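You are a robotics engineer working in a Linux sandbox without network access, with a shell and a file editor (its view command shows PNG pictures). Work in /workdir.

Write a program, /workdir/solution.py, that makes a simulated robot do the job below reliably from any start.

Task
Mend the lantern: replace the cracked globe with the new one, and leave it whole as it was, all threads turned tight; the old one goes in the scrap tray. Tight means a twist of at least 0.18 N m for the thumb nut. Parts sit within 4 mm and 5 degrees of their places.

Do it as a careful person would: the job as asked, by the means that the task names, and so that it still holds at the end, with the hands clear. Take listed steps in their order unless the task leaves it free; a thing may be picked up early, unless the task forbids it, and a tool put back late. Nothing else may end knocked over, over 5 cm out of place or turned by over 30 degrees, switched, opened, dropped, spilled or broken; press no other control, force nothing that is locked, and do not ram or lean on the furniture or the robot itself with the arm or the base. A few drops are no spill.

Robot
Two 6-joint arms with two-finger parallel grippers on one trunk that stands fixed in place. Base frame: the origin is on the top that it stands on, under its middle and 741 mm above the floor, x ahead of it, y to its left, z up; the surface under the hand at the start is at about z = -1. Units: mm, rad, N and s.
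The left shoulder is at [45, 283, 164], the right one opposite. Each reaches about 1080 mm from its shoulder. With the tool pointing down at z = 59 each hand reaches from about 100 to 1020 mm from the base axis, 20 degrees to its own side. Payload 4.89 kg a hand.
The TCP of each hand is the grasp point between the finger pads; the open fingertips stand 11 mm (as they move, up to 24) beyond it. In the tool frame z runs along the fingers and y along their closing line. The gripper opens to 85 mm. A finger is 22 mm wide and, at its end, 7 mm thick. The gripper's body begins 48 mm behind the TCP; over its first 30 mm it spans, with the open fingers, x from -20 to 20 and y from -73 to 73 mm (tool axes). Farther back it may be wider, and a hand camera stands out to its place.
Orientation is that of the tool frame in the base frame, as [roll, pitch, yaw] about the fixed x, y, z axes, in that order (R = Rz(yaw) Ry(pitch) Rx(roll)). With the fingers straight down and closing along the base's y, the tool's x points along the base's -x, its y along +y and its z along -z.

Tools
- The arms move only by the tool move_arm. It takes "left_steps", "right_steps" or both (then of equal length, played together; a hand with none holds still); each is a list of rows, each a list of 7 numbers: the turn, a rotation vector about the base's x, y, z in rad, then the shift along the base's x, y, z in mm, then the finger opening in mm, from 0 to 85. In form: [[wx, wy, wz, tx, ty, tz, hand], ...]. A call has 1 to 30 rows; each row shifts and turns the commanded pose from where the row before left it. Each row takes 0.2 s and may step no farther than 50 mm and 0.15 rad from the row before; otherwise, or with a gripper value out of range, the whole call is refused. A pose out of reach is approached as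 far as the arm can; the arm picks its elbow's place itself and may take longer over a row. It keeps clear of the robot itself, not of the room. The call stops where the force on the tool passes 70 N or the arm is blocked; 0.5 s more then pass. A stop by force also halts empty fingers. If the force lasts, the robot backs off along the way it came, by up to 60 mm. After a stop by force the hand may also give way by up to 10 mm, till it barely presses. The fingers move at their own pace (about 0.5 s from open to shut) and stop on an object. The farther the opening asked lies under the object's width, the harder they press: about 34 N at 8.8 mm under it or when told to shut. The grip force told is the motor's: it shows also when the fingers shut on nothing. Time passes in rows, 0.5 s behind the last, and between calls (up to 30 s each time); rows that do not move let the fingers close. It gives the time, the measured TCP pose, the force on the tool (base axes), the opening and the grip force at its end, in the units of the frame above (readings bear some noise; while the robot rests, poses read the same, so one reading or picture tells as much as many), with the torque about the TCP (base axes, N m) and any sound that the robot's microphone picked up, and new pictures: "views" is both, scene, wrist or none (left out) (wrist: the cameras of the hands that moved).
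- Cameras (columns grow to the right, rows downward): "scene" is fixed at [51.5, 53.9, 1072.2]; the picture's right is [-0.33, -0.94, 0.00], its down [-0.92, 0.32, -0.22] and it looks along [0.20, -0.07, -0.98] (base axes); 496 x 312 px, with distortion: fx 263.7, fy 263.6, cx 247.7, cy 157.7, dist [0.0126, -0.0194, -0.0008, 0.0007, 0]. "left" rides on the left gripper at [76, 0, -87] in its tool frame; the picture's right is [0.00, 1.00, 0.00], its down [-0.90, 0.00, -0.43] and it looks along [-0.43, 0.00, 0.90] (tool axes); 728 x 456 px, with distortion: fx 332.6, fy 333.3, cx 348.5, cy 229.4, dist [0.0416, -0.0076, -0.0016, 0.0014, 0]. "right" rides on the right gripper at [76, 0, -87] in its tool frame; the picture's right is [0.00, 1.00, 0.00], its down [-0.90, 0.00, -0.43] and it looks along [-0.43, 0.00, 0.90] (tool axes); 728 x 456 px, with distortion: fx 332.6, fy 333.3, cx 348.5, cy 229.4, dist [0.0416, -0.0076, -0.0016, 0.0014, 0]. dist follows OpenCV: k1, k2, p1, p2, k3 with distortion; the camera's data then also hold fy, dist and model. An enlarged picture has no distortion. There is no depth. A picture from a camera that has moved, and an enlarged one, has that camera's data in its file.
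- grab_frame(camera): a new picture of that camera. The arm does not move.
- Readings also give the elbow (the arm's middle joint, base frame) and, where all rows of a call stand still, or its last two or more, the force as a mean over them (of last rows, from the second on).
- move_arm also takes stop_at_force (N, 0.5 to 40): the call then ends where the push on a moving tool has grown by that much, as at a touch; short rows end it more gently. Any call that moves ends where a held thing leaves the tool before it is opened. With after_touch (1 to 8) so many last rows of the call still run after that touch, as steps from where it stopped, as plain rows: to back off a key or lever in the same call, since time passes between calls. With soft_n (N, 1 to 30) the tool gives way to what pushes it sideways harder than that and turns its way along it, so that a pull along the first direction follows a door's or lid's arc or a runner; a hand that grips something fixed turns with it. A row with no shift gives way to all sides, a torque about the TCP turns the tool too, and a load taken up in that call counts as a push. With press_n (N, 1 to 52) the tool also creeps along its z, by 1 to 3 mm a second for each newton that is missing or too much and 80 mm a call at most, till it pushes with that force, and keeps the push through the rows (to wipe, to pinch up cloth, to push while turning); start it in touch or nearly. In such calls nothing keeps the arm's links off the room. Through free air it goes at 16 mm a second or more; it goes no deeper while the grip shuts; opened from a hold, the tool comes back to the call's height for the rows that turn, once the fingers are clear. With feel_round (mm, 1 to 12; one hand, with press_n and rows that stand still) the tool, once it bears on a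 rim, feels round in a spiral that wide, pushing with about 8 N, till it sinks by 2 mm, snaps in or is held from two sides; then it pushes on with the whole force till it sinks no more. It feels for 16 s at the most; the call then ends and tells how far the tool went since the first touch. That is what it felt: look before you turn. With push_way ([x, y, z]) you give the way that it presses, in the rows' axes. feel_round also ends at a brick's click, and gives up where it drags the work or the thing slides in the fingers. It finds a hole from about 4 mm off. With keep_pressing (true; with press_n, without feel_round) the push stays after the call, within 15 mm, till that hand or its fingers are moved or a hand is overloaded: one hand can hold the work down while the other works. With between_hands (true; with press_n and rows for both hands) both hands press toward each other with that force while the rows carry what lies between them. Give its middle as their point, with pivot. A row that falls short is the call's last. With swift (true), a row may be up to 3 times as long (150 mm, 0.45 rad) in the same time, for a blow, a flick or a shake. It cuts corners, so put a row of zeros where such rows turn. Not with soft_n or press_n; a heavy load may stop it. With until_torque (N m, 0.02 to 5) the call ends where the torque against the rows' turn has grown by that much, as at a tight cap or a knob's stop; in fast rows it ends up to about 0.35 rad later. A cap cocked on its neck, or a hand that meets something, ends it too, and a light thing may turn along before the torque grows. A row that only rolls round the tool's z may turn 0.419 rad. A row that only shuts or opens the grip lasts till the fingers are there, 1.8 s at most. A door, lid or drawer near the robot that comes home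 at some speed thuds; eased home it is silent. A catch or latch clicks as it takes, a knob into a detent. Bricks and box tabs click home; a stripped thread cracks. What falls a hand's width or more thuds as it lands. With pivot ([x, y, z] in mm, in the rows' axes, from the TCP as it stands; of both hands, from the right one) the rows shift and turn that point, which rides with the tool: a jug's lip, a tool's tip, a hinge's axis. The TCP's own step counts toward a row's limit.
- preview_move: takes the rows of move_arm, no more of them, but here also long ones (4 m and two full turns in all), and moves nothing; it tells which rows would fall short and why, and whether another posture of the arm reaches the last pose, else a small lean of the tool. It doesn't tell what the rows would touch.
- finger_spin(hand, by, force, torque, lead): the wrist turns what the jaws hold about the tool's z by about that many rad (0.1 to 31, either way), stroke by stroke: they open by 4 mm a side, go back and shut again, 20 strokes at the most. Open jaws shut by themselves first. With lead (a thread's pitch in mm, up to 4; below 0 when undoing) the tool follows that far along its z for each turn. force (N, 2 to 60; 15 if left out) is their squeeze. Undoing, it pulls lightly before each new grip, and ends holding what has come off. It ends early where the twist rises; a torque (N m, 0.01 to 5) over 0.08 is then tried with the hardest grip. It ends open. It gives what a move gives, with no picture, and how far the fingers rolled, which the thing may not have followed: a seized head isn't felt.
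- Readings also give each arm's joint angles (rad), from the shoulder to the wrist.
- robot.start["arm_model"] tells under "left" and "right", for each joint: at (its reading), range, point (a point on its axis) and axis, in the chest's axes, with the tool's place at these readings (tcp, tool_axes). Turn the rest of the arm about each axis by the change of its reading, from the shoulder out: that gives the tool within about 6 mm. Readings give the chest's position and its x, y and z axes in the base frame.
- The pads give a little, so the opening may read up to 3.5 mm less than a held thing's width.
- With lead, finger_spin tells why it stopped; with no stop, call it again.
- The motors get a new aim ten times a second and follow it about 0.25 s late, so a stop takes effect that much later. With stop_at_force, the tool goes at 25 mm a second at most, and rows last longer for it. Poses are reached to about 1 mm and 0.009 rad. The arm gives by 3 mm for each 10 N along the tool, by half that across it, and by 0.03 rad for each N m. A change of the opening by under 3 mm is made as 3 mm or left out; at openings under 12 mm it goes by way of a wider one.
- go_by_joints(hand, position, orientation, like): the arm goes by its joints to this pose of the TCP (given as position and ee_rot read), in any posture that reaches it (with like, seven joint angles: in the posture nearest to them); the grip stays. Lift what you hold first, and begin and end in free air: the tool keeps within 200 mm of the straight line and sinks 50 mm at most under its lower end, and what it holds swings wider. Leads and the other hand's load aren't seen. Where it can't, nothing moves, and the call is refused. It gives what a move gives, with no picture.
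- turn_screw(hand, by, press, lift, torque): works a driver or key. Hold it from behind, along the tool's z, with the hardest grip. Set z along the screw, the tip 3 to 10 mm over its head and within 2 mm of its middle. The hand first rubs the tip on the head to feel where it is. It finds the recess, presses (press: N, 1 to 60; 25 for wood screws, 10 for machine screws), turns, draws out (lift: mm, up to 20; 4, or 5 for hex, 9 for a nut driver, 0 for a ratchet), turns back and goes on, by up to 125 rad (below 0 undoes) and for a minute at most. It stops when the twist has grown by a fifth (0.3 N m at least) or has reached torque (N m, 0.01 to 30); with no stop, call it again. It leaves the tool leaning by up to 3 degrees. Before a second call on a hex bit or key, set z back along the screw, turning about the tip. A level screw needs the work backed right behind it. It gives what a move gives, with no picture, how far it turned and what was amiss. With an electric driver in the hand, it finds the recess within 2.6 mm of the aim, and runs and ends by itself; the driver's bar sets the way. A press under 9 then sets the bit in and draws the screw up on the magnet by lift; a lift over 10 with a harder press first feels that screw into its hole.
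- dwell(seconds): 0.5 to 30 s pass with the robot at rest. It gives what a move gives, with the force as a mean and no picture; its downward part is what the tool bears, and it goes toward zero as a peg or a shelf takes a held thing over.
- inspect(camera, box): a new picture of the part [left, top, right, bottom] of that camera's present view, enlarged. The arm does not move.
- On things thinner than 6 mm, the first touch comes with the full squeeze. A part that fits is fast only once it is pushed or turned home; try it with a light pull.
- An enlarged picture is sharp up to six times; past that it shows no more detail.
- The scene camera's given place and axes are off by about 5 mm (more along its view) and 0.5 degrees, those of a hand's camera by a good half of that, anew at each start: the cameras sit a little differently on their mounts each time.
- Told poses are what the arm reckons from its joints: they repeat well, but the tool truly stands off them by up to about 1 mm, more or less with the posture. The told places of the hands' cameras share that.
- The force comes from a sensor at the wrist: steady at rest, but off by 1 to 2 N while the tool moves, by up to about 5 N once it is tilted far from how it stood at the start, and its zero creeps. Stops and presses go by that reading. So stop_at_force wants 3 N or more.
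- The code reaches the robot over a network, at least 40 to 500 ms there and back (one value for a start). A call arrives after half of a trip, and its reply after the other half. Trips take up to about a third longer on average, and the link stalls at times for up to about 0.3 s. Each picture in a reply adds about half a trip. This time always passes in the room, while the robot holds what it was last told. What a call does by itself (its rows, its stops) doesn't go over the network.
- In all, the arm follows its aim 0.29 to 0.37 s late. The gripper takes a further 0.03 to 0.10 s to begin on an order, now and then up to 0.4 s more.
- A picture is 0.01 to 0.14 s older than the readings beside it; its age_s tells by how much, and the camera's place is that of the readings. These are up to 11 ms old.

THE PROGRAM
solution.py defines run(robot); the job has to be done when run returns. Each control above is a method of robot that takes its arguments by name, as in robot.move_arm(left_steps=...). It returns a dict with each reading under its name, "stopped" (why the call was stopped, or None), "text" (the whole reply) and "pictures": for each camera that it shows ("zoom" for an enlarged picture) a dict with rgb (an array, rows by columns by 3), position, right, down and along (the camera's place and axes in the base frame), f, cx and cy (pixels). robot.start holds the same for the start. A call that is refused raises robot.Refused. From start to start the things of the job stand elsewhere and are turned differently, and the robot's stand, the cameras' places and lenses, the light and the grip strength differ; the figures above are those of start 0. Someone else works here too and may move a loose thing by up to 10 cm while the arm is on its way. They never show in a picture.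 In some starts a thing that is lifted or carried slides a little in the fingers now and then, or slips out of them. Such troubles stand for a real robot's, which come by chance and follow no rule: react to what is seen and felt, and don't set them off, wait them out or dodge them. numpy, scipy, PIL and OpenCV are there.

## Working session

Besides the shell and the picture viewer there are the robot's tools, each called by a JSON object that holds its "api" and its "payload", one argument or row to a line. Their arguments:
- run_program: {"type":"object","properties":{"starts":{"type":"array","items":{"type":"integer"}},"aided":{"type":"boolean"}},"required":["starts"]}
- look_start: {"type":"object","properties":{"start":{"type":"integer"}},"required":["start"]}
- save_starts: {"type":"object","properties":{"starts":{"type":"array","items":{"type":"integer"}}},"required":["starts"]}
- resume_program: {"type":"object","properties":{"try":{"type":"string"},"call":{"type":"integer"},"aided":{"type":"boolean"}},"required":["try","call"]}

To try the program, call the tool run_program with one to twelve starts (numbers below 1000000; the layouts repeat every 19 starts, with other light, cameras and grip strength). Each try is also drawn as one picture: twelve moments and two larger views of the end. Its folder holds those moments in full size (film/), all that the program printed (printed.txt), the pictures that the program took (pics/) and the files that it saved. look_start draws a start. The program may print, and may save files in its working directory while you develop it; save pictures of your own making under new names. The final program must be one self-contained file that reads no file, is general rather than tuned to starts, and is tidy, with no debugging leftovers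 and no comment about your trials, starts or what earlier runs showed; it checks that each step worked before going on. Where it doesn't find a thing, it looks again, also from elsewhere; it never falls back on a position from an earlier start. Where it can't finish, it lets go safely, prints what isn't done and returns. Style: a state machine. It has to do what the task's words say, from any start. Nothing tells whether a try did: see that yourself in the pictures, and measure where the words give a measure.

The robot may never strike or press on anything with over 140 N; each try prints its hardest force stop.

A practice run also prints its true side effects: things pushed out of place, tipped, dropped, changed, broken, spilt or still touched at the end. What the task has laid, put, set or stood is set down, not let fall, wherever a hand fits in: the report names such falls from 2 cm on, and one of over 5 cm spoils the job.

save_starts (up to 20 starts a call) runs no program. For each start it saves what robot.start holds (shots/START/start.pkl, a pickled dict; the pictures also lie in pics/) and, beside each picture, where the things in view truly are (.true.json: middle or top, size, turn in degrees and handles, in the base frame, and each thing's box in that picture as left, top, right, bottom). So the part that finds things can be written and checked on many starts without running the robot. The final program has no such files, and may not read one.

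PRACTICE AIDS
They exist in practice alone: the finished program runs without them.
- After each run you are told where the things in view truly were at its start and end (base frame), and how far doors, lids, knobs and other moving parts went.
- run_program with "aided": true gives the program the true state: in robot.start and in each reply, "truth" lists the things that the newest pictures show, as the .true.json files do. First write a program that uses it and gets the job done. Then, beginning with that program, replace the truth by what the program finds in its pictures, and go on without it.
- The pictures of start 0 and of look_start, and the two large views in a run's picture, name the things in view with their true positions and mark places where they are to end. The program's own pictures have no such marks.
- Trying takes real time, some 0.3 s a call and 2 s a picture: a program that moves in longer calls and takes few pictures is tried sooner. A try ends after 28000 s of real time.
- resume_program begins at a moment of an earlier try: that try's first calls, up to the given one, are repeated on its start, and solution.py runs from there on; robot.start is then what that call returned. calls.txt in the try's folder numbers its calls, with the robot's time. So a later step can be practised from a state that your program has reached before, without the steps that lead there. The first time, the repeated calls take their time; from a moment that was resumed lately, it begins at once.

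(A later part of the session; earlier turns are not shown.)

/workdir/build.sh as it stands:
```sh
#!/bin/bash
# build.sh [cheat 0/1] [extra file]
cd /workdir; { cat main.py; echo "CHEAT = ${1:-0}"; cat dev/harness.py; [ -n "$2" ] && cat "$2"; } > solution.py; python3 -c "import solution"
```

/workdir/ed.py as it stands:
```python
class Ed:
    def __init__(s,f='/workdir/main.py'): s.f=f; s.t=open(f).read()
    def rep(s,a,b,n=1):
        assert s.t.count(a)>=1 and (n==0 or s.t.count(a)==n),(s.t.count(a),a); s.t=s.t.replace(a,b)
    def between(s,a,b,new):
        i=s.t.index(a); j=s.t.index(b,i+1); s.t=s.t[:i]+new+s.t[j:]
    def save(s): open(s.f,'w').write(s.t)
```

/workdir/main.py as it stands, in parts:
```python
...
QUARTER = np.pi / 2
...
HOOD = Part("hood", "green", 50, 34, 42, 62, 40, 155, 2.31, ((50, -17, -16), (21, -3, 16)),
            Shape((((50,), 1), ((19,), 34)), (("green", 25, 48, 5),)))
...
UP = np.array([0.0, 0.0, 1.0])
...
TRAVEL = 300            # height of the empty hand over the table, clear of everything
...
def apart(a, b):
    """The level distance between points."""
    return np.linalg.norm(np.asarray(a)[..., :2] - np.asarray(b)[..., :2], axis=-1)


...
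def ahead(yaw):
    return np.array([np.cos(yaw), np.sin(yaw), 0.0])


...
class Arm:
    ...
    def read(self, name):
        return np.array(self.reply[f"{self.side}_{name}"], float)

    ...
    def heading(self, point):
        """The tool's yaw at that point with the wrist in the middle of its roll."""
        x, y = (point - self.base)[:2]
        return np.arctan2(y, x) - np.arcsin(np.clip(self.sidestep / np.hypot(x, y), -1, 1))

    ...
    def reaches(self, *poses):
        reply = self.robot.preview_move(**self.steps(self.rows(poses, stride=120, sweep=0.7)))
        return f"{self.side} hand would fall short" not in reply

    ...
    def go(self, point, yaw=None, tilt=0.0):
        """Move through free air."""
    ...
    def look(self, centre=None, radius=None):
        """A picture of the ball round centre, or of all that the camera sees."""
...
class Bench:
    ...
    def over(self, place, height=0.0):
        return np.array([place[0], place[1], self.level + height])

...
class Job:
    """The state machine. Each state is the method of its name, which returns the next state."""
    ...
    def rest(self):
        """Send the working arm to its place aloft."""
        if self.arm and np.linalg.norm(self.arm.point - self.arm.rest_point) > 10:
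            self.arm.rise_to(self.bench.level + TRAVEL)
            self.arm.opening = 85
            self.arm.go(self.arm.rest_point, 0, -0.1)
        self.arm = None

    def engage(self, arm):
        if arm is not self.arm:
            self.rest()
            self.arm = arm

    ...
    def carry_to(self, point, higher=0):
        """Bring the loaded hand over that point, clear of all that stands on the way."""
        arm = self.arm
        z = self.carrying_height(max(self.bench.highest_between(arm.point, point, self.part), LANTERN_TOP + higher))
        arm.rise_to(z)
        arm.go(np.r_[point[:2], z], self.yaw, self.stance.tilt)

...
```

{"api": "run_program", "payload": {
  "starts": [114,115,116,117,118,119,120,121,122,123,124,125],
  "aided": true
}}

```text
start 114: the program ran to its end; ended at 537 s after 328 calls; force stops 0; side effects: none; picture: runs/028_start114/film.png
truly, at the start (base frame, mm): hire lantern middle [175.0, 16.0, 92.0], turned -162.0 degrees; new globe middle [149.0, -140.0, 28.0], turned -3.0 degrees; lantern hood middle [175.0, 16.0, 163.0], turned -162.0 degrees; thumb nut middle [175.0, 16.0, 188.0], turned -162.0 degrees; scrap tray inside top [302.0, 171.0, -5.0], turned -101.0 degrees; lantern leaflet middle [559.0, -100.0, 123.0], turned -106.0 degrees
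truly, at the end (base frame, mm): hire lantern middle [175.0, 16.0, 92.0], turned -162.0 degrees; new globe middle [175.0, 16.0, 108.0], turned -4.0 degrees; lantern hood middle [175.0, 16.0, 163.0], turned -161.0 degrees; thumb nut middle [175.0, 16.0, 188.0], turned -121.0 degrees; cracked globe middle [303.0, 173.0, 32.0], turned -160.0 degrees; scrap tray inside top [302.0, 171.0, -5.0], turned -101.0 degrees
The thumb nut withstands 0.32 N m.
Done: the lantern has its new globe and the cracked one is in the scrap tray.

start 115: the program ran to its end; ended at 730 s after 465 calls; force stops 0; side effects: none; picture: runs/028_start115/film.png
truly, at the start (base frame, mm): hire lantern middle [394.0, -97.0, 93.0], turned -143.0 degrees; new globe middle [169.0, -38.0, 29.0], turned -151.0 degrees; lantern hood middle [394.0, -97.0, 163.0], turned -143.0 degrees; thumb nut middle [394.0, -97.0, 188.0], turned -143.0 degrees; cracked globe middle [394.0, -97.0, 109.0], turned -143.0 degrees; scrap tray inside top [319.0, 242.0, -5.0], turned -95.0 degrees; lantern leaflet middle [658.0, 25.0, 124.0], turned -84.0 degrees; scrap tray middle [319.0, 242.0, 6.0], turned -95.0 degrees
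truly, at the end (base frame, mm): hire lantern middle [395.0, -97.0, 93.0], turned -143.0 degrees; new globe middle [394.0, -97.0, 109.0], turned -155.0 degrees; lantern hood middle [395.0, -97.0, 163.0], turned -138.0 degrees; thumb nut middle [395.0, -97.0, 188.0], turned 94.0 degrees; cracked globe middle [320.0, 242.0, 33.0], turned -141.0 degrees; scrap tray inside top [319.0, 242.0, -5.0], turned -95.0 degrees
Setback: the thumb nut slipped out of the fingers.
Setback: the thumb nut slipped out of the fingers.
Setback: the thumb nut slipped out of the fingers.
Setback: the thumb nut slipped out of the fingers.
The thumb nut withstands 0.29 N m.
Done: the lantern has its new globe and the cracked one is in the scrap tray.

start 116: the program ran to its end; ended at 569 s after 311 calls; force stops 0; side effects: none; picture: runs/028_start116/film.png
truly, at the start (base frame, mm): hire lantern middle [195.0, 64.0, 97.0], turned -129.0 degrees; new globe middle [96.0, -190.0, 33.0], turned -146.0 degrees; lantern hood middle [195.0, 64.0, 168.0], turned -129.0 degrees; thumb nut middle [195.0, 64.0, 193.0], turned -129.0 degrees; cracked globe middle [195.0, 64.0, 113.0], turned -129.0 degrees; scrap tray inside top [274.0, 269.0, 0.0], turned -98.0 degrees; lantern leaflet middle [482.0, 62.0, 128.0], turned -115.0 degrees
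truly, at the end (base frame, mm): hire lantern middle [195.0, 63.0, 97.0], turned -127.0 degrees; new globe middle [196.0, 63.0, 113.0], turned -146.0 degrees; lantern hood middle [196.0, 64.0, 168.0], turned -124.0 degrees; thumb nut middle [195.0, 63.0, 193.0], turned -102.0 degrees; cracked globe middle [275.0, 270.0, 37.0], turned -123.0 degrees; scrap tray inside top [274.0, 269.0, 0.0], turned -98.0 degrees
The thumb nut withstands 0.32 N m.
Done: the lantern has its new globe and the cracked one is in the scrap tray.

start 117: the program ran to its end; ended at 511 s after 315 calls; force stops 0; side effects: none; picture: runs/028_start117/film.png
truly, at the start (base frame, mm): hire lantern middle [165.0, -57.0, 93.0], turned -112.0 degrees; new globe middle [360.0, -10.0, 29.0], turned 65.0 degrees; lantern hood middle [165.0, -57.0, 164.0], turned -112.0 degrees; thumb nut middle [165.0, -57.0, 189.0], turned -112.0 degrees; scrap tray inside top [313.0, 241.0, -4.0], turned -98.0 degrees; lantern leaflet middle [624.0, 72.0, 124.0], turned -109.0 degrees
truly, at the end (base frame, mm): hire lantern middle [163.0, -57.0, 93.0], turned -108.0 degrees; new globe middle [162.0, -58.0, 109.0], turned 65.0 degrees; lantern hood middle [162.0, -58.0, 163.0], turned -108.0 degrees; thumb nut middle [163.0, -57.0, 188.0], turned -81.0 degrees; cracked globe middle [314.0, 243.0, 33.0], turned -108.0 degrees; scrap tray inside top [313.0, 241.0, -4.0], turned -98.0 degrees
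The thumb nut withstands 0.30 N m.
Done: the lantern has its new globe and the cracked one is in the scrap tray.

start 118: the program ran to its end; ended at 575 s after 308 calls; force stops 0; side effects: none; picture: runs/028_start118/film.png
truly, at the start (base frame, mm): hire lantern middle [274.0, -41.0, 99.0], turned -142.0 degrees; new globe middle [220.0, -255.0, 35.0], turned 0.0 degrees; lantern hood middle [274.0, -41.0, 170.0], turned -142.0 degrees; thumb nut middle [274.0, -41.0, 195.0], turned -142.0 degrees; cracked globe middle [274.0, -41.0, 115.0], turned -142.0 degrees; scrap tray inside top [213.0, 146.0, 2.0], turned -82.0 degrees; lantern leaflet middle [584.0, -112.0, 130.0], turned -87.0 degrees
truly, at the end (base frame, mm): hire lantern middle [273.0, -41.0, 99.0], turned -142.0 degrees; new globe middle [274.0, -42.0, 115.0], turned 0.0 degrees; lantern hood middle [274.0, -41.0, 170.0], turned -142.0 degrees; thumb nut middle [273.0, -41.0, 195.0], turned -103.0 degrees; cracked globe middle [212.0, 147.0, 39.0], turned -141.0 degrees; scrap tray inside top [213.0, 146.0, 2.0], turned -82.0 degrees
The thumb nut withstands 0.30 N m.
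Done: the lantern has its new globe and the cracked one is in the scrap tray.

start 119: the program ran to its end; ended at 544 s after 324 calls; force stops 0; side effects: none; picture: runs/028_start119/film.png
truly, at the start (base frame, mm): hire lantern middle [203.0, -76.0, 93.0], turned -84.0 degrees; new globe middle [236.0, -282.0, 29.0], turned 155.0 degrees; lantern hood middle [203.0, -76.0, 164.0], turned -84.0 degrees; thumb nut middle [203.0, -76.0, 189.0], turned -84.0 degrees; scrap tray inside top [213.0, 207.0, -4.0], turned -86.0 degrees; lantern leaflet middle [490.0, -136.0, 124.0], turned -95.0 degrees; enamel mug middle [677.0, -486.0, 32.0], turned -80.0 degrees
truly, at the end (base frame, mm): hire lantern middle [202.0, -76.0, 93.0], turned -84.0 degrees; lantern hood middle [202.0, -76.0, 164.0], turned -59.0 degrees; thumb nut middle [202.0, -76.0, 189.0], turned 102.0 degrees; cracked globe middle [214.0, 206.0, 33.0], turned -83.0 degrees; scrap tray inside top [213.0, 207.0, -4.0], turned -86.0 degrees
Setback: the hood slipped out of the fingers.
The thumb nut withstands 0.31 N m.
Done: the lantern has its new globe and the cracked one is in the scrap tray.

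start 120: the program ran to its end; ended at 548 s after 360 calls; force stops 0; side effects: none; picture: runs/028_start120/film.png
truly, at the start (base frame, mm): hire lantern middle [153.0, -80.0, 99.0], turned -82.0 degrees; new globe middle [320.0, -59.0, 35.0], turned 54.0 degrees; lantern hood middle [153.0, -80.0, 169.0], turned -82.0 degrees; thumb nut middle [153.0, -80.0, 194.0], turned -82.0 degrees; scrap tray inside top [293.0, 153.0, 1.0], turned -97.0 degrees; lantern leaflet middle [520.0, -74.0, 130.0], turned -111.0 degrees; enamel mug middle [620.0, -614.0, 37.0], turned -91.0 degrees; scrap tray middle [293.0, 153.0, 12.0], turned -97.0 degrees
truly, at the end (base frame, mm): hire lantern middle [153.0, -80.0, 99.0], turned -81.0 degrees; new globe middle [152.0, -81.0, 115.0], turned 52.0 degrees; lantern hood middle [153.0, -80.0, 169.0], turned -80.0 degrees; thumb nut middle [153.0, -80.0, 194.0], turned 79.0 degrees; cracked globe middle [294.0, 153.0, 39.0], turned -82.0 degrees; scrap tray inside top [293.0, 153.0, 1.0], turned -97.0 degrees
Setback: the hood slipped out of the fingers.
Setback: the hood is not between the fingers.
The thumb nut withstands 0.34 N m.
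Done: the lantern has its new globe and the cracked one is in the scrap tray.

start 121: the program ran to its end; ended at 738 s after 1259 calls; force stops 0; side effects: wl cracked was dropped, not set down; picture: runs/028_start121/film.png
truly, at the start (base frame, mm): hire lantern middle [203.0, 98.0, 92.0], turned -119.0 degrees; new globe middle [205.0, -189.0, 28.0], turned 165.0 degrees; lantern hood middle [203.0, 98.0, 162.0], turned -119.0 degrees; thumb nut middle [203.0, 98.0, 187.0], turned -119.0 degrees; scrap tray inside top [186.0, 275.0, -6.0], turned -76.0 degrees; lantern leaflet middle [480.0, 0.0, 123.0], turned -80.0 degrees
truly, at the end (base frame, mm): hire lantern middle [203.0, 98.0, 92.0], turned -118.0 degrees; new globe middle [205.0, -189.0, 28.0], turned 165.0 degrees; lantern hood middle [365.0, -356.0, 7.0], turned -171.0 degrees; thumb nut middle [291.0, -56.0, -2.0], turned -103.0 degrees; cracked globe middle [206.0, 233.0, 37.0], turned 179.0 degrees; scrap tray inside top [187.0, 274.0, -6.0], turned -76.0 degrees
Setback: something is in the way under the cracked globe.
Setback: something is in the way under the cracked globe.
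Setback: something is in the way under the cracked globe.
Setback: something is in the way under the cracked globe.
Setback: something is in the way under the cracked globe.
Setback: something is in the way under the cracked globe.
Setback: something is in the way under the cracked globe.
Not finished, as the step 'carry' was needed too often: the new globe is not on the lantern; the hood is not on the lantern; the thumb nut is not on the lantern; the cracked globe is not in the scrap tray; the thumb nut has not been tightened.

start 122: the program ran to its end; ended at 586 s after 305 calls; force stops 0; side effects: none; picture: runs/028_start122/film.png
truly, at the start (base frame, mm): hire lantern middle [287.0, -173.0, 92.0], turned 176.0 degrees; new globe middle [55.0, -138.0, 28.0], turned -141.0 degrees; lantern hood middle [287.0, -173.0, 163.0], turned 176.0 degrees; thumb nut middle [287.0, -173.0, 188.0], turned 176.0 degrees; cracked globe middle [287.0, -173.0, 108.0], turned 176.0 degrees; scrap tray inside top [299.0, 132.0, -5.0], turned -104.0 degrees; lantern leaflet middle [469.0, -204.0, 123.0], turned -102.0 degrees; enamel mug middle [537.0, -667.0, 31.0], turned -98.0 degrees; scrap tray middle [299.0, 132.0, 6.0], turned -104.0 degrees
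truly, at the end (base frame, mm): hire lantern middle [289.0, -172.0, 92.0], turned 172.0 degrees; lantern hood middle [289.0, -172.0, 163.0], turned 171.0 degrees; thumb nut middle [289.0, -172.0, 188.0], turned -138.0 degrees; cracked globe middle [302.0, 133.0, 32.0], turned 175.0 degrees; scrap tray inside top [299.0, 132.0, -5.0], turned -104.0 degrees
The thumb nut withstands 0.30 N m.
Done: the lantern has its new globe and the cracked one is in the scrap tray.

start 123: the program ran to its end; ended at 531 s after 304 calls; force stops 0; side effects: none; picture: runs/028_start123/film.png
truly, at the start (base frame, mm): hire lantern middle [186.0, -14.0, 92.0], turned -118.0 degrees; new globe middle [391.0, 66.0, 28.0], turned 93.0 degrees; lantern hood middle [186.0, -14.0, 162.0], turned -118.0 degrees; thumb nut middle [186.0, -14.0, 187.0], turned -118.0 degrees; cracked globe middle [186.0, -14.0, 108.0], turned -118.0 degrees; scrap tray inside top [339.0, 232.0, -6.0], turned -102.0 degrees; lantern leaflet middle [604.0, -70.0, 123.0], turned -100.0 degrees; scrap tray middle [339.0, 232.0, 5.0], turned -102.0 degrees
truly, at the end (base frame, mm): hire lantern middle [183.0, -15.0, 92.0], turned -119.0 degrees; new globe middle [184.0, -14.0, 108.0], turned 90.0 degrees; lantern hood middle [184.0, -15.0, 162.0], turned -114.0 degrees; thumb nut middle [183.0, -15.0, 187.0], turned -58.0 degrees; cracked globe middle [340.0, 231.0, 32.0], turned -119.0 degrees; scrap tray inside top [339.0, 232.0, -6.0], turned -102.0 degrees
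The thumb nut withstands 0.34 N m.
Done: the lantern has its new globe and the cracked one is in the scrap tray.

start 124: the program ran to its end; ended at 510 s after 303 calls; force stops 0; side effects: none; picture: runs/028_start124/film.png
truly, at the start (base frame, mm): hire lantern middle [368.0, -61.0, 96.0], turned -103.0 degrees; new globe middle [221.0, -178.0, 32.0], turned -173.0 degrees; lantern hood middle [368.0, -61.0, 167.0], turned -103.0 degrees; thumb nut middle [368.0, -61.0, 192.0], turned -103.0 degrees; cracked globe middle [368.0, -61.0, 112.0], turned -103.0 degrees; scrap tray inside top [336.0, 151.0, -1.0], turned -100.0 degrees; lantern leaflet middle [547.0, -81.0, 127.0], turned -98.0 degrees
truly, at the end (base frame, mm): hire lantern middle [367.0, -61.0, 96.0], turned -101.0 degrees; new globe middle [368.0, -61.0, 112.0], turned -177.0 degrees; lantern hood middle [367.0, -60.0, 167.0], turned -101.0 degrees; thumb nut middle [367.0, -61.0, 192.0], turned -44.0 degrees; cracked globe middle [336.0, 149.0, 36.0], turned -105.0 degrees; scrap tray inside top [336.0, 151.0, -1.0], turned -100.0 degrees
The thumb nut withstands 0.29 N m.
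Done: the lantern has its new globe and the cracked one is in the scrap tray.

start 125: the program ran to its end; ended at 597 s after 371 calls; force stops 0; side effects: none; picture: runs/028_start125/film.png
truly, at the start (base frame, mm): hire lantern middle [269.0, 121.0, 95.0], turned -101.0 degrees; new globe middle [333.0, -30.0, 31.0], turned -52.0 degrees; lantern hood middle [269.0, 121.0, 165.0], turned -101.0 degrees; thumb nut middle [269.0, 121.0, 190.0], turned -101.0 degrees; cracked globe middle [269.0, 121.0, 111.0], turned -101.0 degrees; scrap tray inside top [293.0, 292.0, -3.0], turned -89.0 degrees; lantern leaflet middle [598.0, 89.0, 126.0], turned -68.0 degrees; scrap tray middle [293.0, 292.0, 8.0], turned -89.0 degrees
truly, at the end (base frame, mm): hire lantern middle [266.0, 121.0, 95.0], turned -97.0 degrees; new globe middle [266.0, 120.0, 111.0], turned -56.0 degrees; lantern hood middle [265.0, 121.0, 165.0], turned -98.0 degrees; thumb nut middle [266.0, 121.0, 190.0], turned -88.0 degrees; cracked globe middle [294.0, 292.0, 35.0], turned -96.0 degrees; scrap tray inside top [293.0, 292.0, -3.0], turned -89.0 degrees
Setback: the thumb nut slipped out of the fingers.
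Setback: the thumb nut is caught.
Setback: the hood is not between the fingers.
The thumb nut withstands 0.28 N m.
Done: the lantern has its new globe and the cracked one is in the scrap tray.
```

```bash
cd /workdir; awk '/STATE approach cracked/{f=1} f' runs/028_start121/log.txt | cut -c1-150 | sed 's/preview: \(.*\) hand would.*row [0-9]*: \([a-z '"'"']*\).*/preview \1 \2/' | uniq -c | head -90
```

```text
      1 STATE approach cracked globe TRAY right #141 233s
     66     preview right the arm would meet the other arm
      1     #210 249s r 12  [202.6, 98.6, 290.6] j-1.11 F [0.7, -0.5, -0.2] T -0.01 g 85.1 0.0  
      1   LOC v032 approach lantern score 0.52 support 0.70  [201.7  98.8 -10. ] err [-1.3  0.8 -0.5]
      1   LOC v032 approach rod score 0.56 support 0.88  [202.1  98.7 -10. ] err [-0.9  0.7 -0.5]
      1 STATE grasp cracked globe TRAY right #211 249s
      1     #212 251s r 4  [202.9, 98.5, 188.9] j-1.11 F [0.6, -0.3, 0.2] T -0.01 g 85.1 0.1  
      1     #213 255s r 16 {'stop_at_force': 6} [203.0, 99.2, 148.4] j-1.11 F [0.6, -0.1, 0.3] T 0.0 g 85.1 0.1  
      1   LOC v033 grasp cracked globe score 0.57 support 0.94  [202.   98.8  70. ] err [ 0.   0.8 -0.5]
      1     #215 256s r 2  [202.0, 99.2, 148.5] j-1.11 F [0.9, 0.0, 0.6] T 0.0 g 85.1 0.1  
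      1     #216 258s r 1  [202.0, 99.2, 149.0] j-1.11 F [0.9, -0.1, 0.3] T 0.01 g 56.8 37.5  
      1 STATE lift cracked globe TRAY right #216 258s
      1     #217 262s r 14 {'stop_at_force': 7} [202.1, 98.6, 219.3] j-1.11 F [0.8, -0.2, -1.7] T -0.02 g 56.8 37.5  
      1     #218 263s r 3  [202.1, 99.0, 301.6] j-1.11 F [0.9, 0.2, -1.4] T -0.01 g 56.8 37.6  
      1 STATE turn_up cracked globe TRAY right #218 263s
      1 STATE carry cracked globe TRAY right #218 263s
     66     preview right the arm would meet the other arm
      1     #287 278s r 9  [149.2, 321.3, 301.9] j-0.90 F [3.0, -0.9, 0.1] T 0.06 g 56.4 37.1  
      1     #289 280s r 5  [211.1, 253.2, 301.5] j-1.01 F [0.5, 0.1, -1.1] T -0.02 g 56.4 37.3  
      1 STATE set_down cracked globe TRAY right #289 280s
      1     #290 282s r 6  [210.1, 253.7, 163.0] j-1.01 F [0.8, 0.5, -0.6] T -0.02 g 56.4 37.3  
      1     #291 287s r 18 {'stop_at_force': 4} [210.4, 253.7, 87.5] j-1.01 F [0.8, 0.7, 0.6] T -0.01 g 56.4 36.9 ): the force on the tool changed by as muc 
      1   LOC v035 set_down cracked globe score 0.13 support 0.76 NONE [203.8 259.   14.6] err [-14.2  16.    4.1]
      1   EXC Setback('something is in the way under the cracked globe')
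      1 STATE recover cracked globe TRAY right #292 287s
      1     #293 290s r 8  [210.3, 253.1, 302.5] j-1.01 F [0.4, -0.1, -1.2] T -0.02 g 56.4 36.9  
      1     #295 292s r 10  [232.5, 150.9, 411.5] j0.00 F [0.3, 0.1, -1.4] T -0.02 g 56.4 37.0  
      1   LOC v037 recover lantern score 0.90 support 1.00  [201.3  98.3 -10.1] err [-1.7  0.3 -0.6]
      1   LOC v037 recover rod score 0.93 support 1.00  [201.7  98.2 -10. ] err [-1.3  0.2 -0.5]
      1 STATE turn_up cracked globe TABLE right #297 292s
      1 STATE carry cracked globe TABLE right #297 292s
      1     #299 296s r 9  [186.0, -55.4, 302.1] j-0.17 F [0.3, 0.3, -0.7] T -0.01 g 56.4 37.3  
      1 STATE set_down cracked globe TABLE right #299 296s
      1     #300 298s r 6  [185.9, -54.7, 159.3] j-0.17 F [0.6, -0.2, -0.2] T -0.01 g 56.4 36.3  
      1     #301 304s r 18 {'stop_at_force': 4} [185.9, -54.5, 74.9] j-0.17 F [0.6, -0.3, 0.8] T -0.01 g 56.4 36.4 d): the force on the tool changed by as mu 
      1 STATE let_go cracked globe TABLE right #301 304s
      1    MOVED cracked globe [180. -65.  36.] [167. -91.  28.] 0
      1     #302 305s r 1  [185.9, -54.5, 74.8] j-0.17 F [0.6, -0.2, 0.8] T -0.01 g 85.1 0.1  
      1     #303 307s r 8  [185.8, -55.0, 289.9] j-0.17 F [0.3, 0.0, -0.5] T -0.02 g 85.1 0.1  
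      1   LOC v038 let_go cracked globe score 0.06 support 0.87 NONE [170.9 -75.1 -10. ] err [ 3.9 15.9 -0.5]
      1   TOPPLED v038 cracked globe reach 20 score 0.24 yaw 90 err [ 9.2 14.4] tilt (0, -175.0)
      1 STATE search cracked globe TABLE right #304 307s
      1   LOST ('cracked globe', [167.0, -91.0, 28.0], 0)
      1     #306 310s r 6  [201.8, 98.6, 410.3] j0.00 F [0.6, 0.0, -0.2] T -0.01 g 85.1 0.0  
      1   LOC v040 search lantern score 0.88 support 1.00  [201.3  98.6 -10. ] err [-1.7  0.6 -0.5]
      1   LOC v040 search rod score 0.69 support 0.92  [201.6  98.5 -10. ] err [-1.4  0.5 -0.5]
      1     preview right the arm would meet the other arm
      1     #311 312s r 4  [210.4, 194.6, 409.7] j0.00 F [0.5, -0.4, -0.2] T -0.01 g 85.1 0.0  
      1     #314 316s r 10  [195.3, -195.0, 410.1] j0.00 F [0.6, 0.0, -0.3] T -0.03 g 85.1 0.0  
      1   LOC v042 search new globe score 0.82 support 1.00  [ 203.1 -188.2  -10.1] err [-1.9  0.8 -0.6]
      1     #317 318s r 5  [290.5, -54.8, 410.1] j0.00 F [0.5, -0.2, -0.4] T -0.01 g 85.1 0.0  
      1   LOC v043 search thumb nut score 0.81 support 1.00  [288.9 -54.9 -10. ] err [-2.1  1.1  0. ]
      1     #320 320s r 6  [348.4, -267.2, 410.5] j-0.00 F [-0.1, 0.5, -0.3] T -0.02 g 85.1 0.0  
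      1   LOC v044 search hood score 0.72 support 1.00  [ 363.4 -355.   -10.1] err [-1.6  1.  -0.1]
      1     #323 323s r 8  [184.7, -55.0, 410.5] j0.00 F [0.7, -0.5, -0.4] T -0.02 g 85.1 0.0  
      1   LOC v045 search cracked globe score 0.10 support 0.98 NONE [168.1 -80.1 -10. ] err [ 1.1 10.9 -0.5]
      1   TOPPLED v045 cracked globe reach 25 score 0.25 yaw -101 err [ 2.6 15.5] tilt (0, -175.0)
      1   LOC v047 search cracked globe score 0.64 support 0.99  [165.8 -90.8 -10. ] err [-1.2  0.2 -0.5]
      1 STATE decide cracked globe TABLE right #326 323s
      1 STATE approach cracked globe TRAY right #326 323s
     77     preview right the arm would meet the other arm
      1     #406 340s r 4  [166.3, -91.3, 290.0] j-0.03 F [0.6, -0.1, -0.3] T -0.01 g 85.1 0.1  
      1   LOC v048 approach cracked globe score 0.66 support 0.97  [166.1 -90.9 -10. ] err [-0.9  0.1 -0.5]
      1 STATE grasp cracked globe TRAY right #407 340s
      1     #408 342s r 6  [166.2, -90.9, 108.9] j-0.02 F [0.6, 0.3, 0.1] T -0.01 g 85.1 0.0  
      1     #409 346s r 16 {'stop_at_force': 6} [166.1, -90.7, 68.5] j-0.02 F [0.6, -0.1, 0.4] T -0.01 g 85.1 0.1  
      1   LOC v049 grasp cracked globe score 0.61 support 0.99  [167.1 -90.9 -10.3] err [ 0.1  0.1 -0.8]
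      1     #411 348s r 2  [167.1, -90.9, 68.6] j-0.03 F [0.5, 0.0, 0.3] T 0.0 g 85.1 0.1  
      1     #412 350s r 1  [167.0, -91.0, 68.8] j-0.03 F [0.8, -0.2, 2.4] T -0.02 g 56.8 37.9  
      1 STATE lift cracked globe TRAY right #412 350s
      1     #413 351s r 3 {'stop_at_force': 7} [166.6, -91.2, 83.5] j-0.03 F [0.7, 0.0, -1.4] T -0.02 g 56.8 37.4  
      1     #414 354s r 8  [167.0, -91.6, 301.9] j-0.03 F [0.6, -0.1, -1.5] T -0.01 g 56.8 37.4  
      1 STATE turn_up cracked globe TRAY right #414 354s
      1 STATE carry cracked globe TRAY right #414 354s
     77     preview right the arm would meet the other arm
      1     #494 371s r 15  [149.6, 324.7, 299.8] j-0.92 F [0.8, -0.6, -1.1] T -0.02 g 56.8 37.3  
      1     #496 374s r 5  [217.9, 259.5, 300.1] j-1.05 F [0.2, 0.2, -0.4] T -0.01 g 56.8 37.4  
      1 STATE set_down cracked globe TRAY right #496 374s
      1     #497 376s r 6  [218.1, 259.9, 161.6] j-1.05 F [0.9, -0.2, -0.5] T -0.01 g 56.8 37.8  
      1     #498 379s r 18 {'stop_at_force': 4} [218.0, 260.2, 97.6] j-1.05 F [0.4, 0.5, 0.6] T 0.0 g 56.8 37.3 ): the force on the tool changed by as muc 
      1   LOC v051 set_down cracked globe score 0.15 support 0.67 NONE [224.8 258.3  12.7] err [-1.2  8.3 -9.8]
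      1   EXC Setback('something is in the way under the cracked globe')
      1 STATE recover cracked globe TRAY right #499 379s
      1     #500 382s r 7  [217.9, 259.5, 301.9] j-1.05 F [0.6, 0.5, -1.5] T -0.01 g 56.8 37.8  
      1     #502 385s r 10  [231.5, 149.9, 410.7] j0.01 F [0.5, 0.4, -1.0] T -0.03 g 56.8 37.4  
      1   LOC v053 recover lantern score 0.90 support 0.99  [201.3  98.4 -10.1] err [-1.7  0.4 -0.6]
      1   LOC v053 recover rod score 0.91 support 0.99  [201.6  98.2 -10. ] err [-1.4  0.2 -0.5]
      1 STATE turn_up cracked globe TABLE right #504 385s
      1 STATE carry cracked globe TABLE right #504 385s
      1     #506 388s r 9  [184.7, -55.0, 301.2] j-0.16 F [0.6, 0.7, -0.7] T -0.02 g 56.8 38.0  
```

View /workdir/runs/028_start121/film.png

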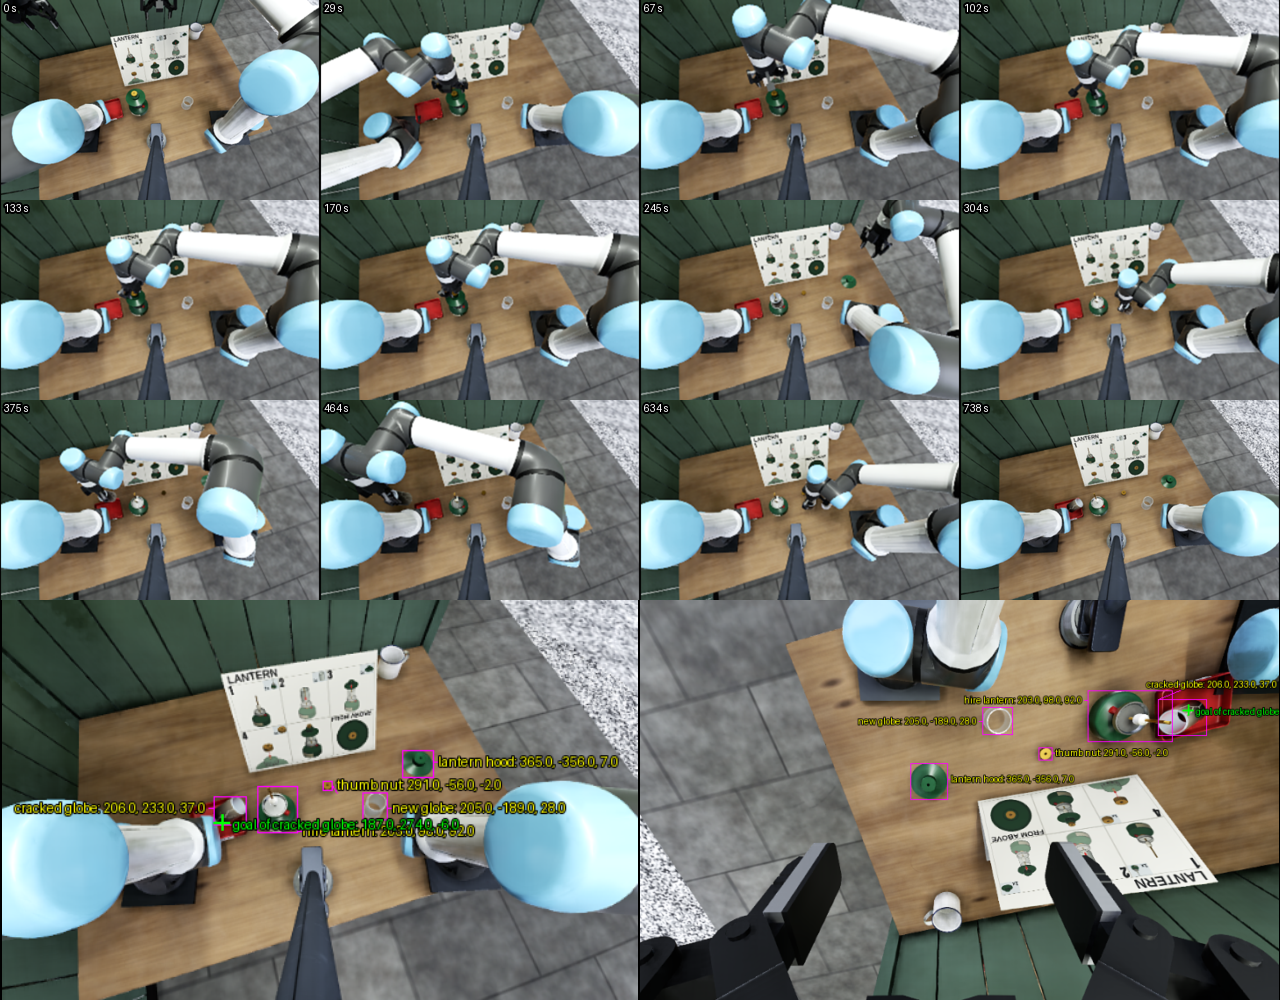

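```bash
cd /workdir && cat > dev/x1.py <<'EOF'
def run(robot):
    job = Job(robot); _JOB[0] = job; job.now = "x"
    L, R = job.arms
    print(L.base, R.base, L.sidestep, R.sidestep)
    for arm in job.arms: arm.go(arm.rest_point, 0, -0.1)
    R.go(np.array([300., 0, 300]), 0.9)
    for h, r, z, tilt in [(0, 155, 660, -0.1), (-0.5, 170, 690, 0), (-0.9, 170, 690, 0), (-0.9, 330, 800, 1.0)]:
        p = L.base * [1, 1, 0] + r * ahead(h) + L.sidestep * ahead(h + QUARTER) + z * UP
        try: L.go(p, h, tilt)
        except Setback as e: print(e)
        print(h, r, z, tilt, p, L.point, L.read("elbow"), L.read("joint angles"))
        for x in (240, 200, 160, 120):
            line = ""
            for y in (340, 300, 260, 220, 180):
                q = np.array([x, y, 0.]); hh = R.heading(q)
                line += " " + "".join("*" if R.reaches((q + 300 * UP, hh + d, 0), (q + 65 * UP, hh + d, 0)) else "." for d in (-2, -1, 0))
                line += "L" if R.reaches((q + 415 * UP, hh, 0)) else "-"
            print(x, line)
        robot.dwell(seconds=30)
EOF
./build.sh 0 dev/x1.py && echo ok
```

```text
ok
```

{"api": "run_program", "payload": {
  "starts": [121],
  "aided": true
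}}

```text
start 121: the program ran to its end; ended at 195 s after 331 calls; force stops 0; side effects: none; picture: runs/029_start121/film.png
truly, at the start (base frame, mm): hire lantern middle [203.0, 98.0, 92.0], turned -119.0 degrees; new globe middle [205.0, -189.0, 28.0], turned 165.0 degrees; lantern hood middle [203.0, 98.0, 162.0], turned -119.0 degrees; thumb nut middle [203.0, 98.0, 187.0], turned -119.0 degrees; scrap tray inside top [186.0, 275.0, -6.0], turned -76.0 degrees; lantern leaflet middle [480.0, 0.0, 123.0], turned -80.0 degrees
truly, at the end (base frame, mm): hire lantern middle [203.0, 98.0, 92.0], turned -119.0 degrees; new globe middle [205.0, -189.0, 28.0], turned 165.0 degrees; lantern hood middle [203.0, 98.0, 162.0], turned -119.0 degrees; thumb nut middle [203.0, 98.0, 187.0], turned -119.0 degrees; cracked globe middle [203.0, 98.0, 108.0], turned -119.0 degrees; scrap tray inside top [186.0, 275.0, -6.0], turned -76.0 degrees; lantern leaflet middle [480.0, 0.0, 123.0], turned -80.0 degrees; scrap tray middle [186.0, 275.0, 5.0], turned -76.0 degrees
[ 60.1 420.  164. ] [  60.1 -420.   164. ] -134.07166 134.09505
0 155 660 -0.1 [215.1 285.9 660. ] [214.6 286.6 659.7] [-60.  412.  572.2] [-0.  -0.3  0.   0.8  0.4  1.6 -0. ]
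240  ***- *.*- ***- ***- ***-
200  ...- ...- ...- ...- .**-
160  ...- ...- ...- ...- ...L
120  ...- ...- ...L ...L ...L
-0.5 170 690 0 [145.  220.8 690. ] [144.6 221.5 690. ] [-29.9 461.  576.9] [ 0.5 -0.2  0.   0.7  0.4  1.6  0. ]
240  ***- ***L ***L ***L ***L
200  .**- ***- ***- ***L ***L
160  ...- ...- ***- ***- ***-
120  ...- ...- ...- .*.- .**-
-0.9 170 690 0 [ 60.8 203.5 690. ] [ 60.4 204.  689.8] [ -6.1 492.1 578.1] [ 0.9 -0.2  0.   0.7  0.4  1.6 -0. ]
240  ***- ***L ***L ***L ***L
200  .**- ***L ***L ***L ***L
160  ...- .**- ***L ***L ***L
120  ...- ...- .**- ***- ***L
-0.9 330 800 1.0 [160.2  78.2 800. ] [160.4  77.7 800.8] [-58. 557. 549.] [ 0.9 -0.4  0.   1.1  1.7  1.6 -0. ]
240  ***- ***L ***L ***L ***L
200  .**- ***L ***L ***L ***L
160  ...L .**L ***L ***L ***L
120  ...L ...L .**L ***L ***L
```

View /workdir/runs/029_start121/film.png

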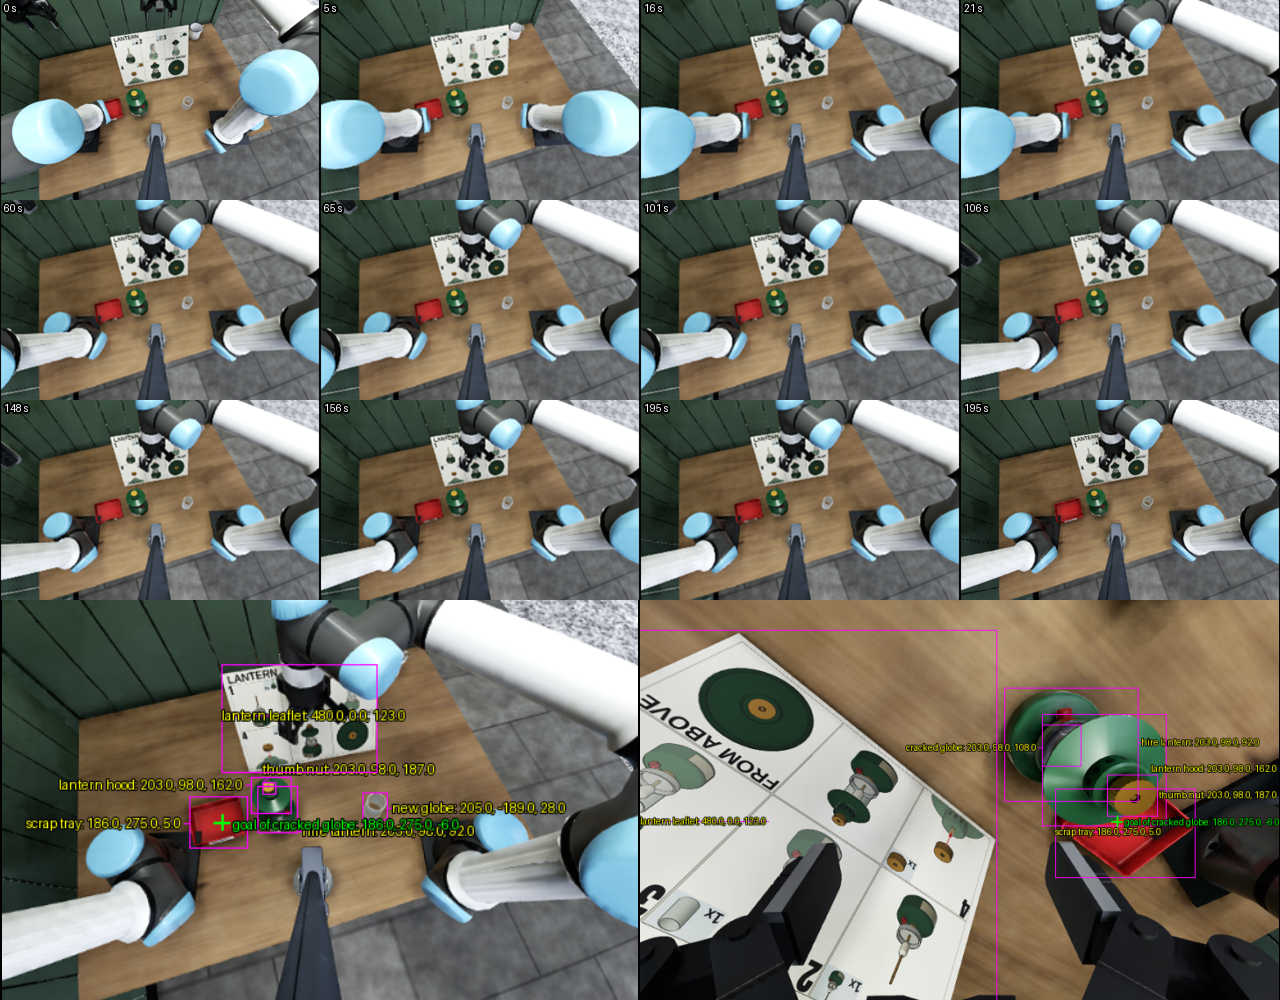

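```bash
cd /workdir && cat > e12.py <<'EOF'
from ed import Ed
e=Ed()
e.rep('''        self.rest_point = np.array([215, np.copysign(310, self.base[1]), 660])
''','''        # At rest the arm's shoulder is turned away from the table; it comes and goes by way of the gate.
        outward = np.sign(self.base[1])
        self.rest_pose = np.array([60, 204 * outward, 690]), -0.9 * outward, 0
        self.gate = np.array([215, 310 * outward, 660]), 0, -0.1
''')
e.rep('''    @property
    def load_place(self):''','''    @property
    def resting(self):
        return np.linalg.norm(self.point - self.rest_pose[0]) < 10

    @property
    def load_place(self):''')
e.rep("        for pose in map(np.hstack, poses):","        for pose in map(np.hstack, [self.gate, *poses] if self.resting else poses):")
e.rep('''        self.rest()
        for arm in self.arms:
            arm.go(arm.rest_point, 0, -0.1)
            views.append(arm.look())
        self.arm = self.arms[0]
''','''        for arm in reversed(self.arms):
            self.engage(arm)
            arm.go(*arm.gate)
            views.append(arm.look())
''')
e.rep('''        if self.arm and np.linalg.norm(self.arm.point - self.arm.rest_point) > 10:
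''','''        if self.arm and not self.arm.resting:
''')
e.rep('''            self.arm.go(self.arm.rest_point, 0, -0.1)
''','''            self.arm.go(*self.arm.gate)
            self.arm.go(*self.arm.rest_pose)
''')
e.rep('''            other_shoulder = (arm.base[0], -0.67 * arm.base[1])
            merit -= np.maximum(310 - apart(spots, arm.base), 0) + np.maximum(240 - apart(spots, other_shoulder), 0)
''','''            other_base = arm.base * [1, -1, 1]
            merit -= np.maximum(310 - apart(spots, arm.base), 0) + np.maximum(260 - apart(spots, other_base), 0)
''')
e.rep('''            within_reach = arm.reaches((bench.over(lookout, TRAVEL + 30), self.yaw, self.stance.tilt))
            self.carry_to(lookout if within_reach else expected, 50 if part is HOOD else 0)
''','''            # Where the hand could sink that low, the robot's body leaves room for the part as well.
            roomy = arm.reaches(*((bench.over(lookout, z), self.yaw, self.stance.tilt) for z in (TRAVEL + 30, 150)))
            self.carry_to(lookout if roomy else expected, 50 if part is HOOD else 0)
''')
e.save()
EOF
python3 e12.py && ./build.sh 0 && grep -n rest_point main.py dev/*.py | grep -v x1; lg(){ awk "/$2/{f=1} f" runs/$1/log.txt | grep -v "preview\|search lantern\|search rod\|approach lantern" | cut -c1-150 | grep -v "${4:-^    #}" | head -$3; }; lg 028_start125 "STATE lift" 50 xxx
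```

```text
STATE lift thumb nut TABLE right #115 186s
    #116 188s r 3 {'stop_at_force': 7} [265.5, 120.5, 236.6] j-2.80 F [-0.2, -0.6, -1.1] T 0.0 g 28.1 28.3  
    #117 189s r 1  [265.3, 120.2, 252.3] j-2.80 F [0.7, 0.0, -1.3] T 0.01 g 28.1 0.6  
STATE turn_up thumb nut TABLE right #117 189s
STATE carry thumb nut TABLE right #117 189s
    #119 190s r 7  [263.2, 113.3, 252.8] j-2.78 F [-0.4, 0.0, -0.1] T 0.02 g 0.0 22.8 ): the held thing left the tool; the comma 
  EXC Slipped('the thumb nut slipped out of the fingers')
STATE recover thumb nut TABLE right #119 190s
    #120 192s r 1  [263.2, 113.3, 252.6] j-2.78 F [-0.7, -0.1, 0.3] T 0.02 g 85.2 0.0  
    #121 193s r 2  [263.2, 112.9, 293.9] j-2.78 F [0.2, -1.0, -1.0] T 0.0 g 85.2 0.1  
    #122 194s r 1  [263.3, 113.0, 293.7] j-2.78 F [0.5, -0.8, -0.8] T 0.0 g 85.2 0.0  
STATE search thumb nut TABLE right #122 194s
  LOST ('thumb nut', [266.0, 122.0, 196.0], 0)
    #124 199s r 23  [270.0, 120.3, 412.2] j0.00 F [-0.6, -0.3, -0.6] T 0.01 g 85.2 0.1  
    #128 202s r 4  [232.1, 71.0, 292.8] j0.01 F [-0.1, -0.3, 0.1] T 0.02 g 85.2 0.0  
  LOC v030 search thumb nut score 0.79 support 1.00  [266.4 121.7 187.4] err [ 0.4 -0.3 -0.6]
    #131 204s r 7  [294.2, 293.5, 412.4] j0.00 F [-0.9, -0.4, -1.0] T 0.0 g 85.2 0.0  
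    #134 208s r 9  [333.8, -36.5, 412.5] j-0.01 F [0.0, 0.4, -0.3] T 0.01 g 85.2 0.1  
  LOC v032 search new globe score 0.82 support 1.00  [332.8 -31.7  -6.4] err [-0.2 -1.7  0.1]
STATE decide thumb nut TABLE right #135 208s
STATE approach thumb nut TABLE right #135 208s
    #137 213s r 21  [266.6, 121.5, 292.5] j2.80 F [0.9, -0.5, 0.2] T 0.01 g 85.2 0.1  
STATE grasp thumb nut TABLE right #138 213s
    #139 215s r 2  [266.1, 121.8, 253.3] j2.80 F [0.4, -0.5, -0.3] T 0.01 g 44.9 0.0  
    #140 220s r 16 {'stop_at_force': 6} [266.2, 122.0, 213.8] j2.80 F [1.0, -0.6, 0.3] T 0.02 g 44.4 0.1  
  LOC v034 grasp thumb nut score 0.85 support 1.00  [266.4 120.8 188.2] err [ 0.4 -1.2  0.2]
    #142 221s r 2  [266.3, 120.5, 215.9] j2.80 F [0.3, -0.1, 0.6] T 0.0 g 44.9 0.2  
    #143 222s r 1  [266.2, 120.7, 215.9] j2.80 F [0.2, 1.0, 0.4] T -0.01 g 28.1 28.7  
STATE lift thumb nut TABLE right #143 222s
    #144 223s r 3 {'stop_at_force': 7} [266.0, 120.4, 216.1] j2.80 F [-0.6, -1.5, -0.3] T 0.01 g 28.1 28.7 ): the force on the tool changed by as muc 
  EXC Setback('the thumb nut is caught')
STATE recover thumb nut TABLE right #144 223s
    #145 225s r 2  [266.0, 120.6, 252.9] j2.80 F [-0.4, 0.0, -0.9] T -0.03 g 28.1 28.7  
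    #147 230s r 23  [299.5, 171.0, 413.5] j0.01 F [-0.1, -0.7, -0.9] T 0.0 g 28.1 28.4  
  LOC v036 recover lantern score 0.90 support 1.00  [265.5 120.5  -6.5] err [-0.5 -0.5  0. ]
  LOC v036 recover rod score 0.83 support 0.96  [265.5 120.1  -6.4] err [-0.5 -0.9  0.1]
STATE turn_up thumb nut TABLE right #149 230s
STATE carry thumb nut TABLE right #149 230s
    #151 234s r 12  [455.1, -54.3, 253.2] j-0.47 F [-0.5, 0.8, -1.1] T 0.01 g 28.1 28.6  
STATE set_down thumb nut TABLE right #151 234s
    #152 236s r 6  [454.8, -54.7, 110.9] j-0.47 F [0.7, 0.4, -0.2] T 0.0 g 28.1 28.6  
    #153 243s r 18 {'stop_at_force': 4} [454.5, -54.4, 21.2] j-0.47 F [0.2, 0.3, 0.0] T 0.02 g 28.1 28.8 d): the force on the tool changed by as mu 
STATE let_go thumb nut TABLE right #153 243s
    #154 244s r 1  [454.5, -54.4, 21.1] j-0.47 F [0.1, 0.1, -0.7] T 0.02 g 43.9 0.0  
    #155 247s r 10  [454.1, -54.4, 293.5] j-0.47 F [0.3, 0.4, 0.2] T 0.01 g 43.9 0.0  
  LOC v037 let_go thumb nut score 0.85 support 1.00  [453.9 -55.5  -6.4] err [-0.1 -0.5  0.6]
STATE decide thumb nut TABLE right #156 247s
STATE approach hood TABLE right #156 247s
    #158 249s r 7  [265.5, 120.2, 293.0] j0.01 F [0.5, -0.7, -0.4] T 0.0 g 85.2 0.0  
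  LOC v038 approach rod score 0.58 support 0.79  [265.8 120.3  -6.4] err [-0.2 -0.7  0.1]
```

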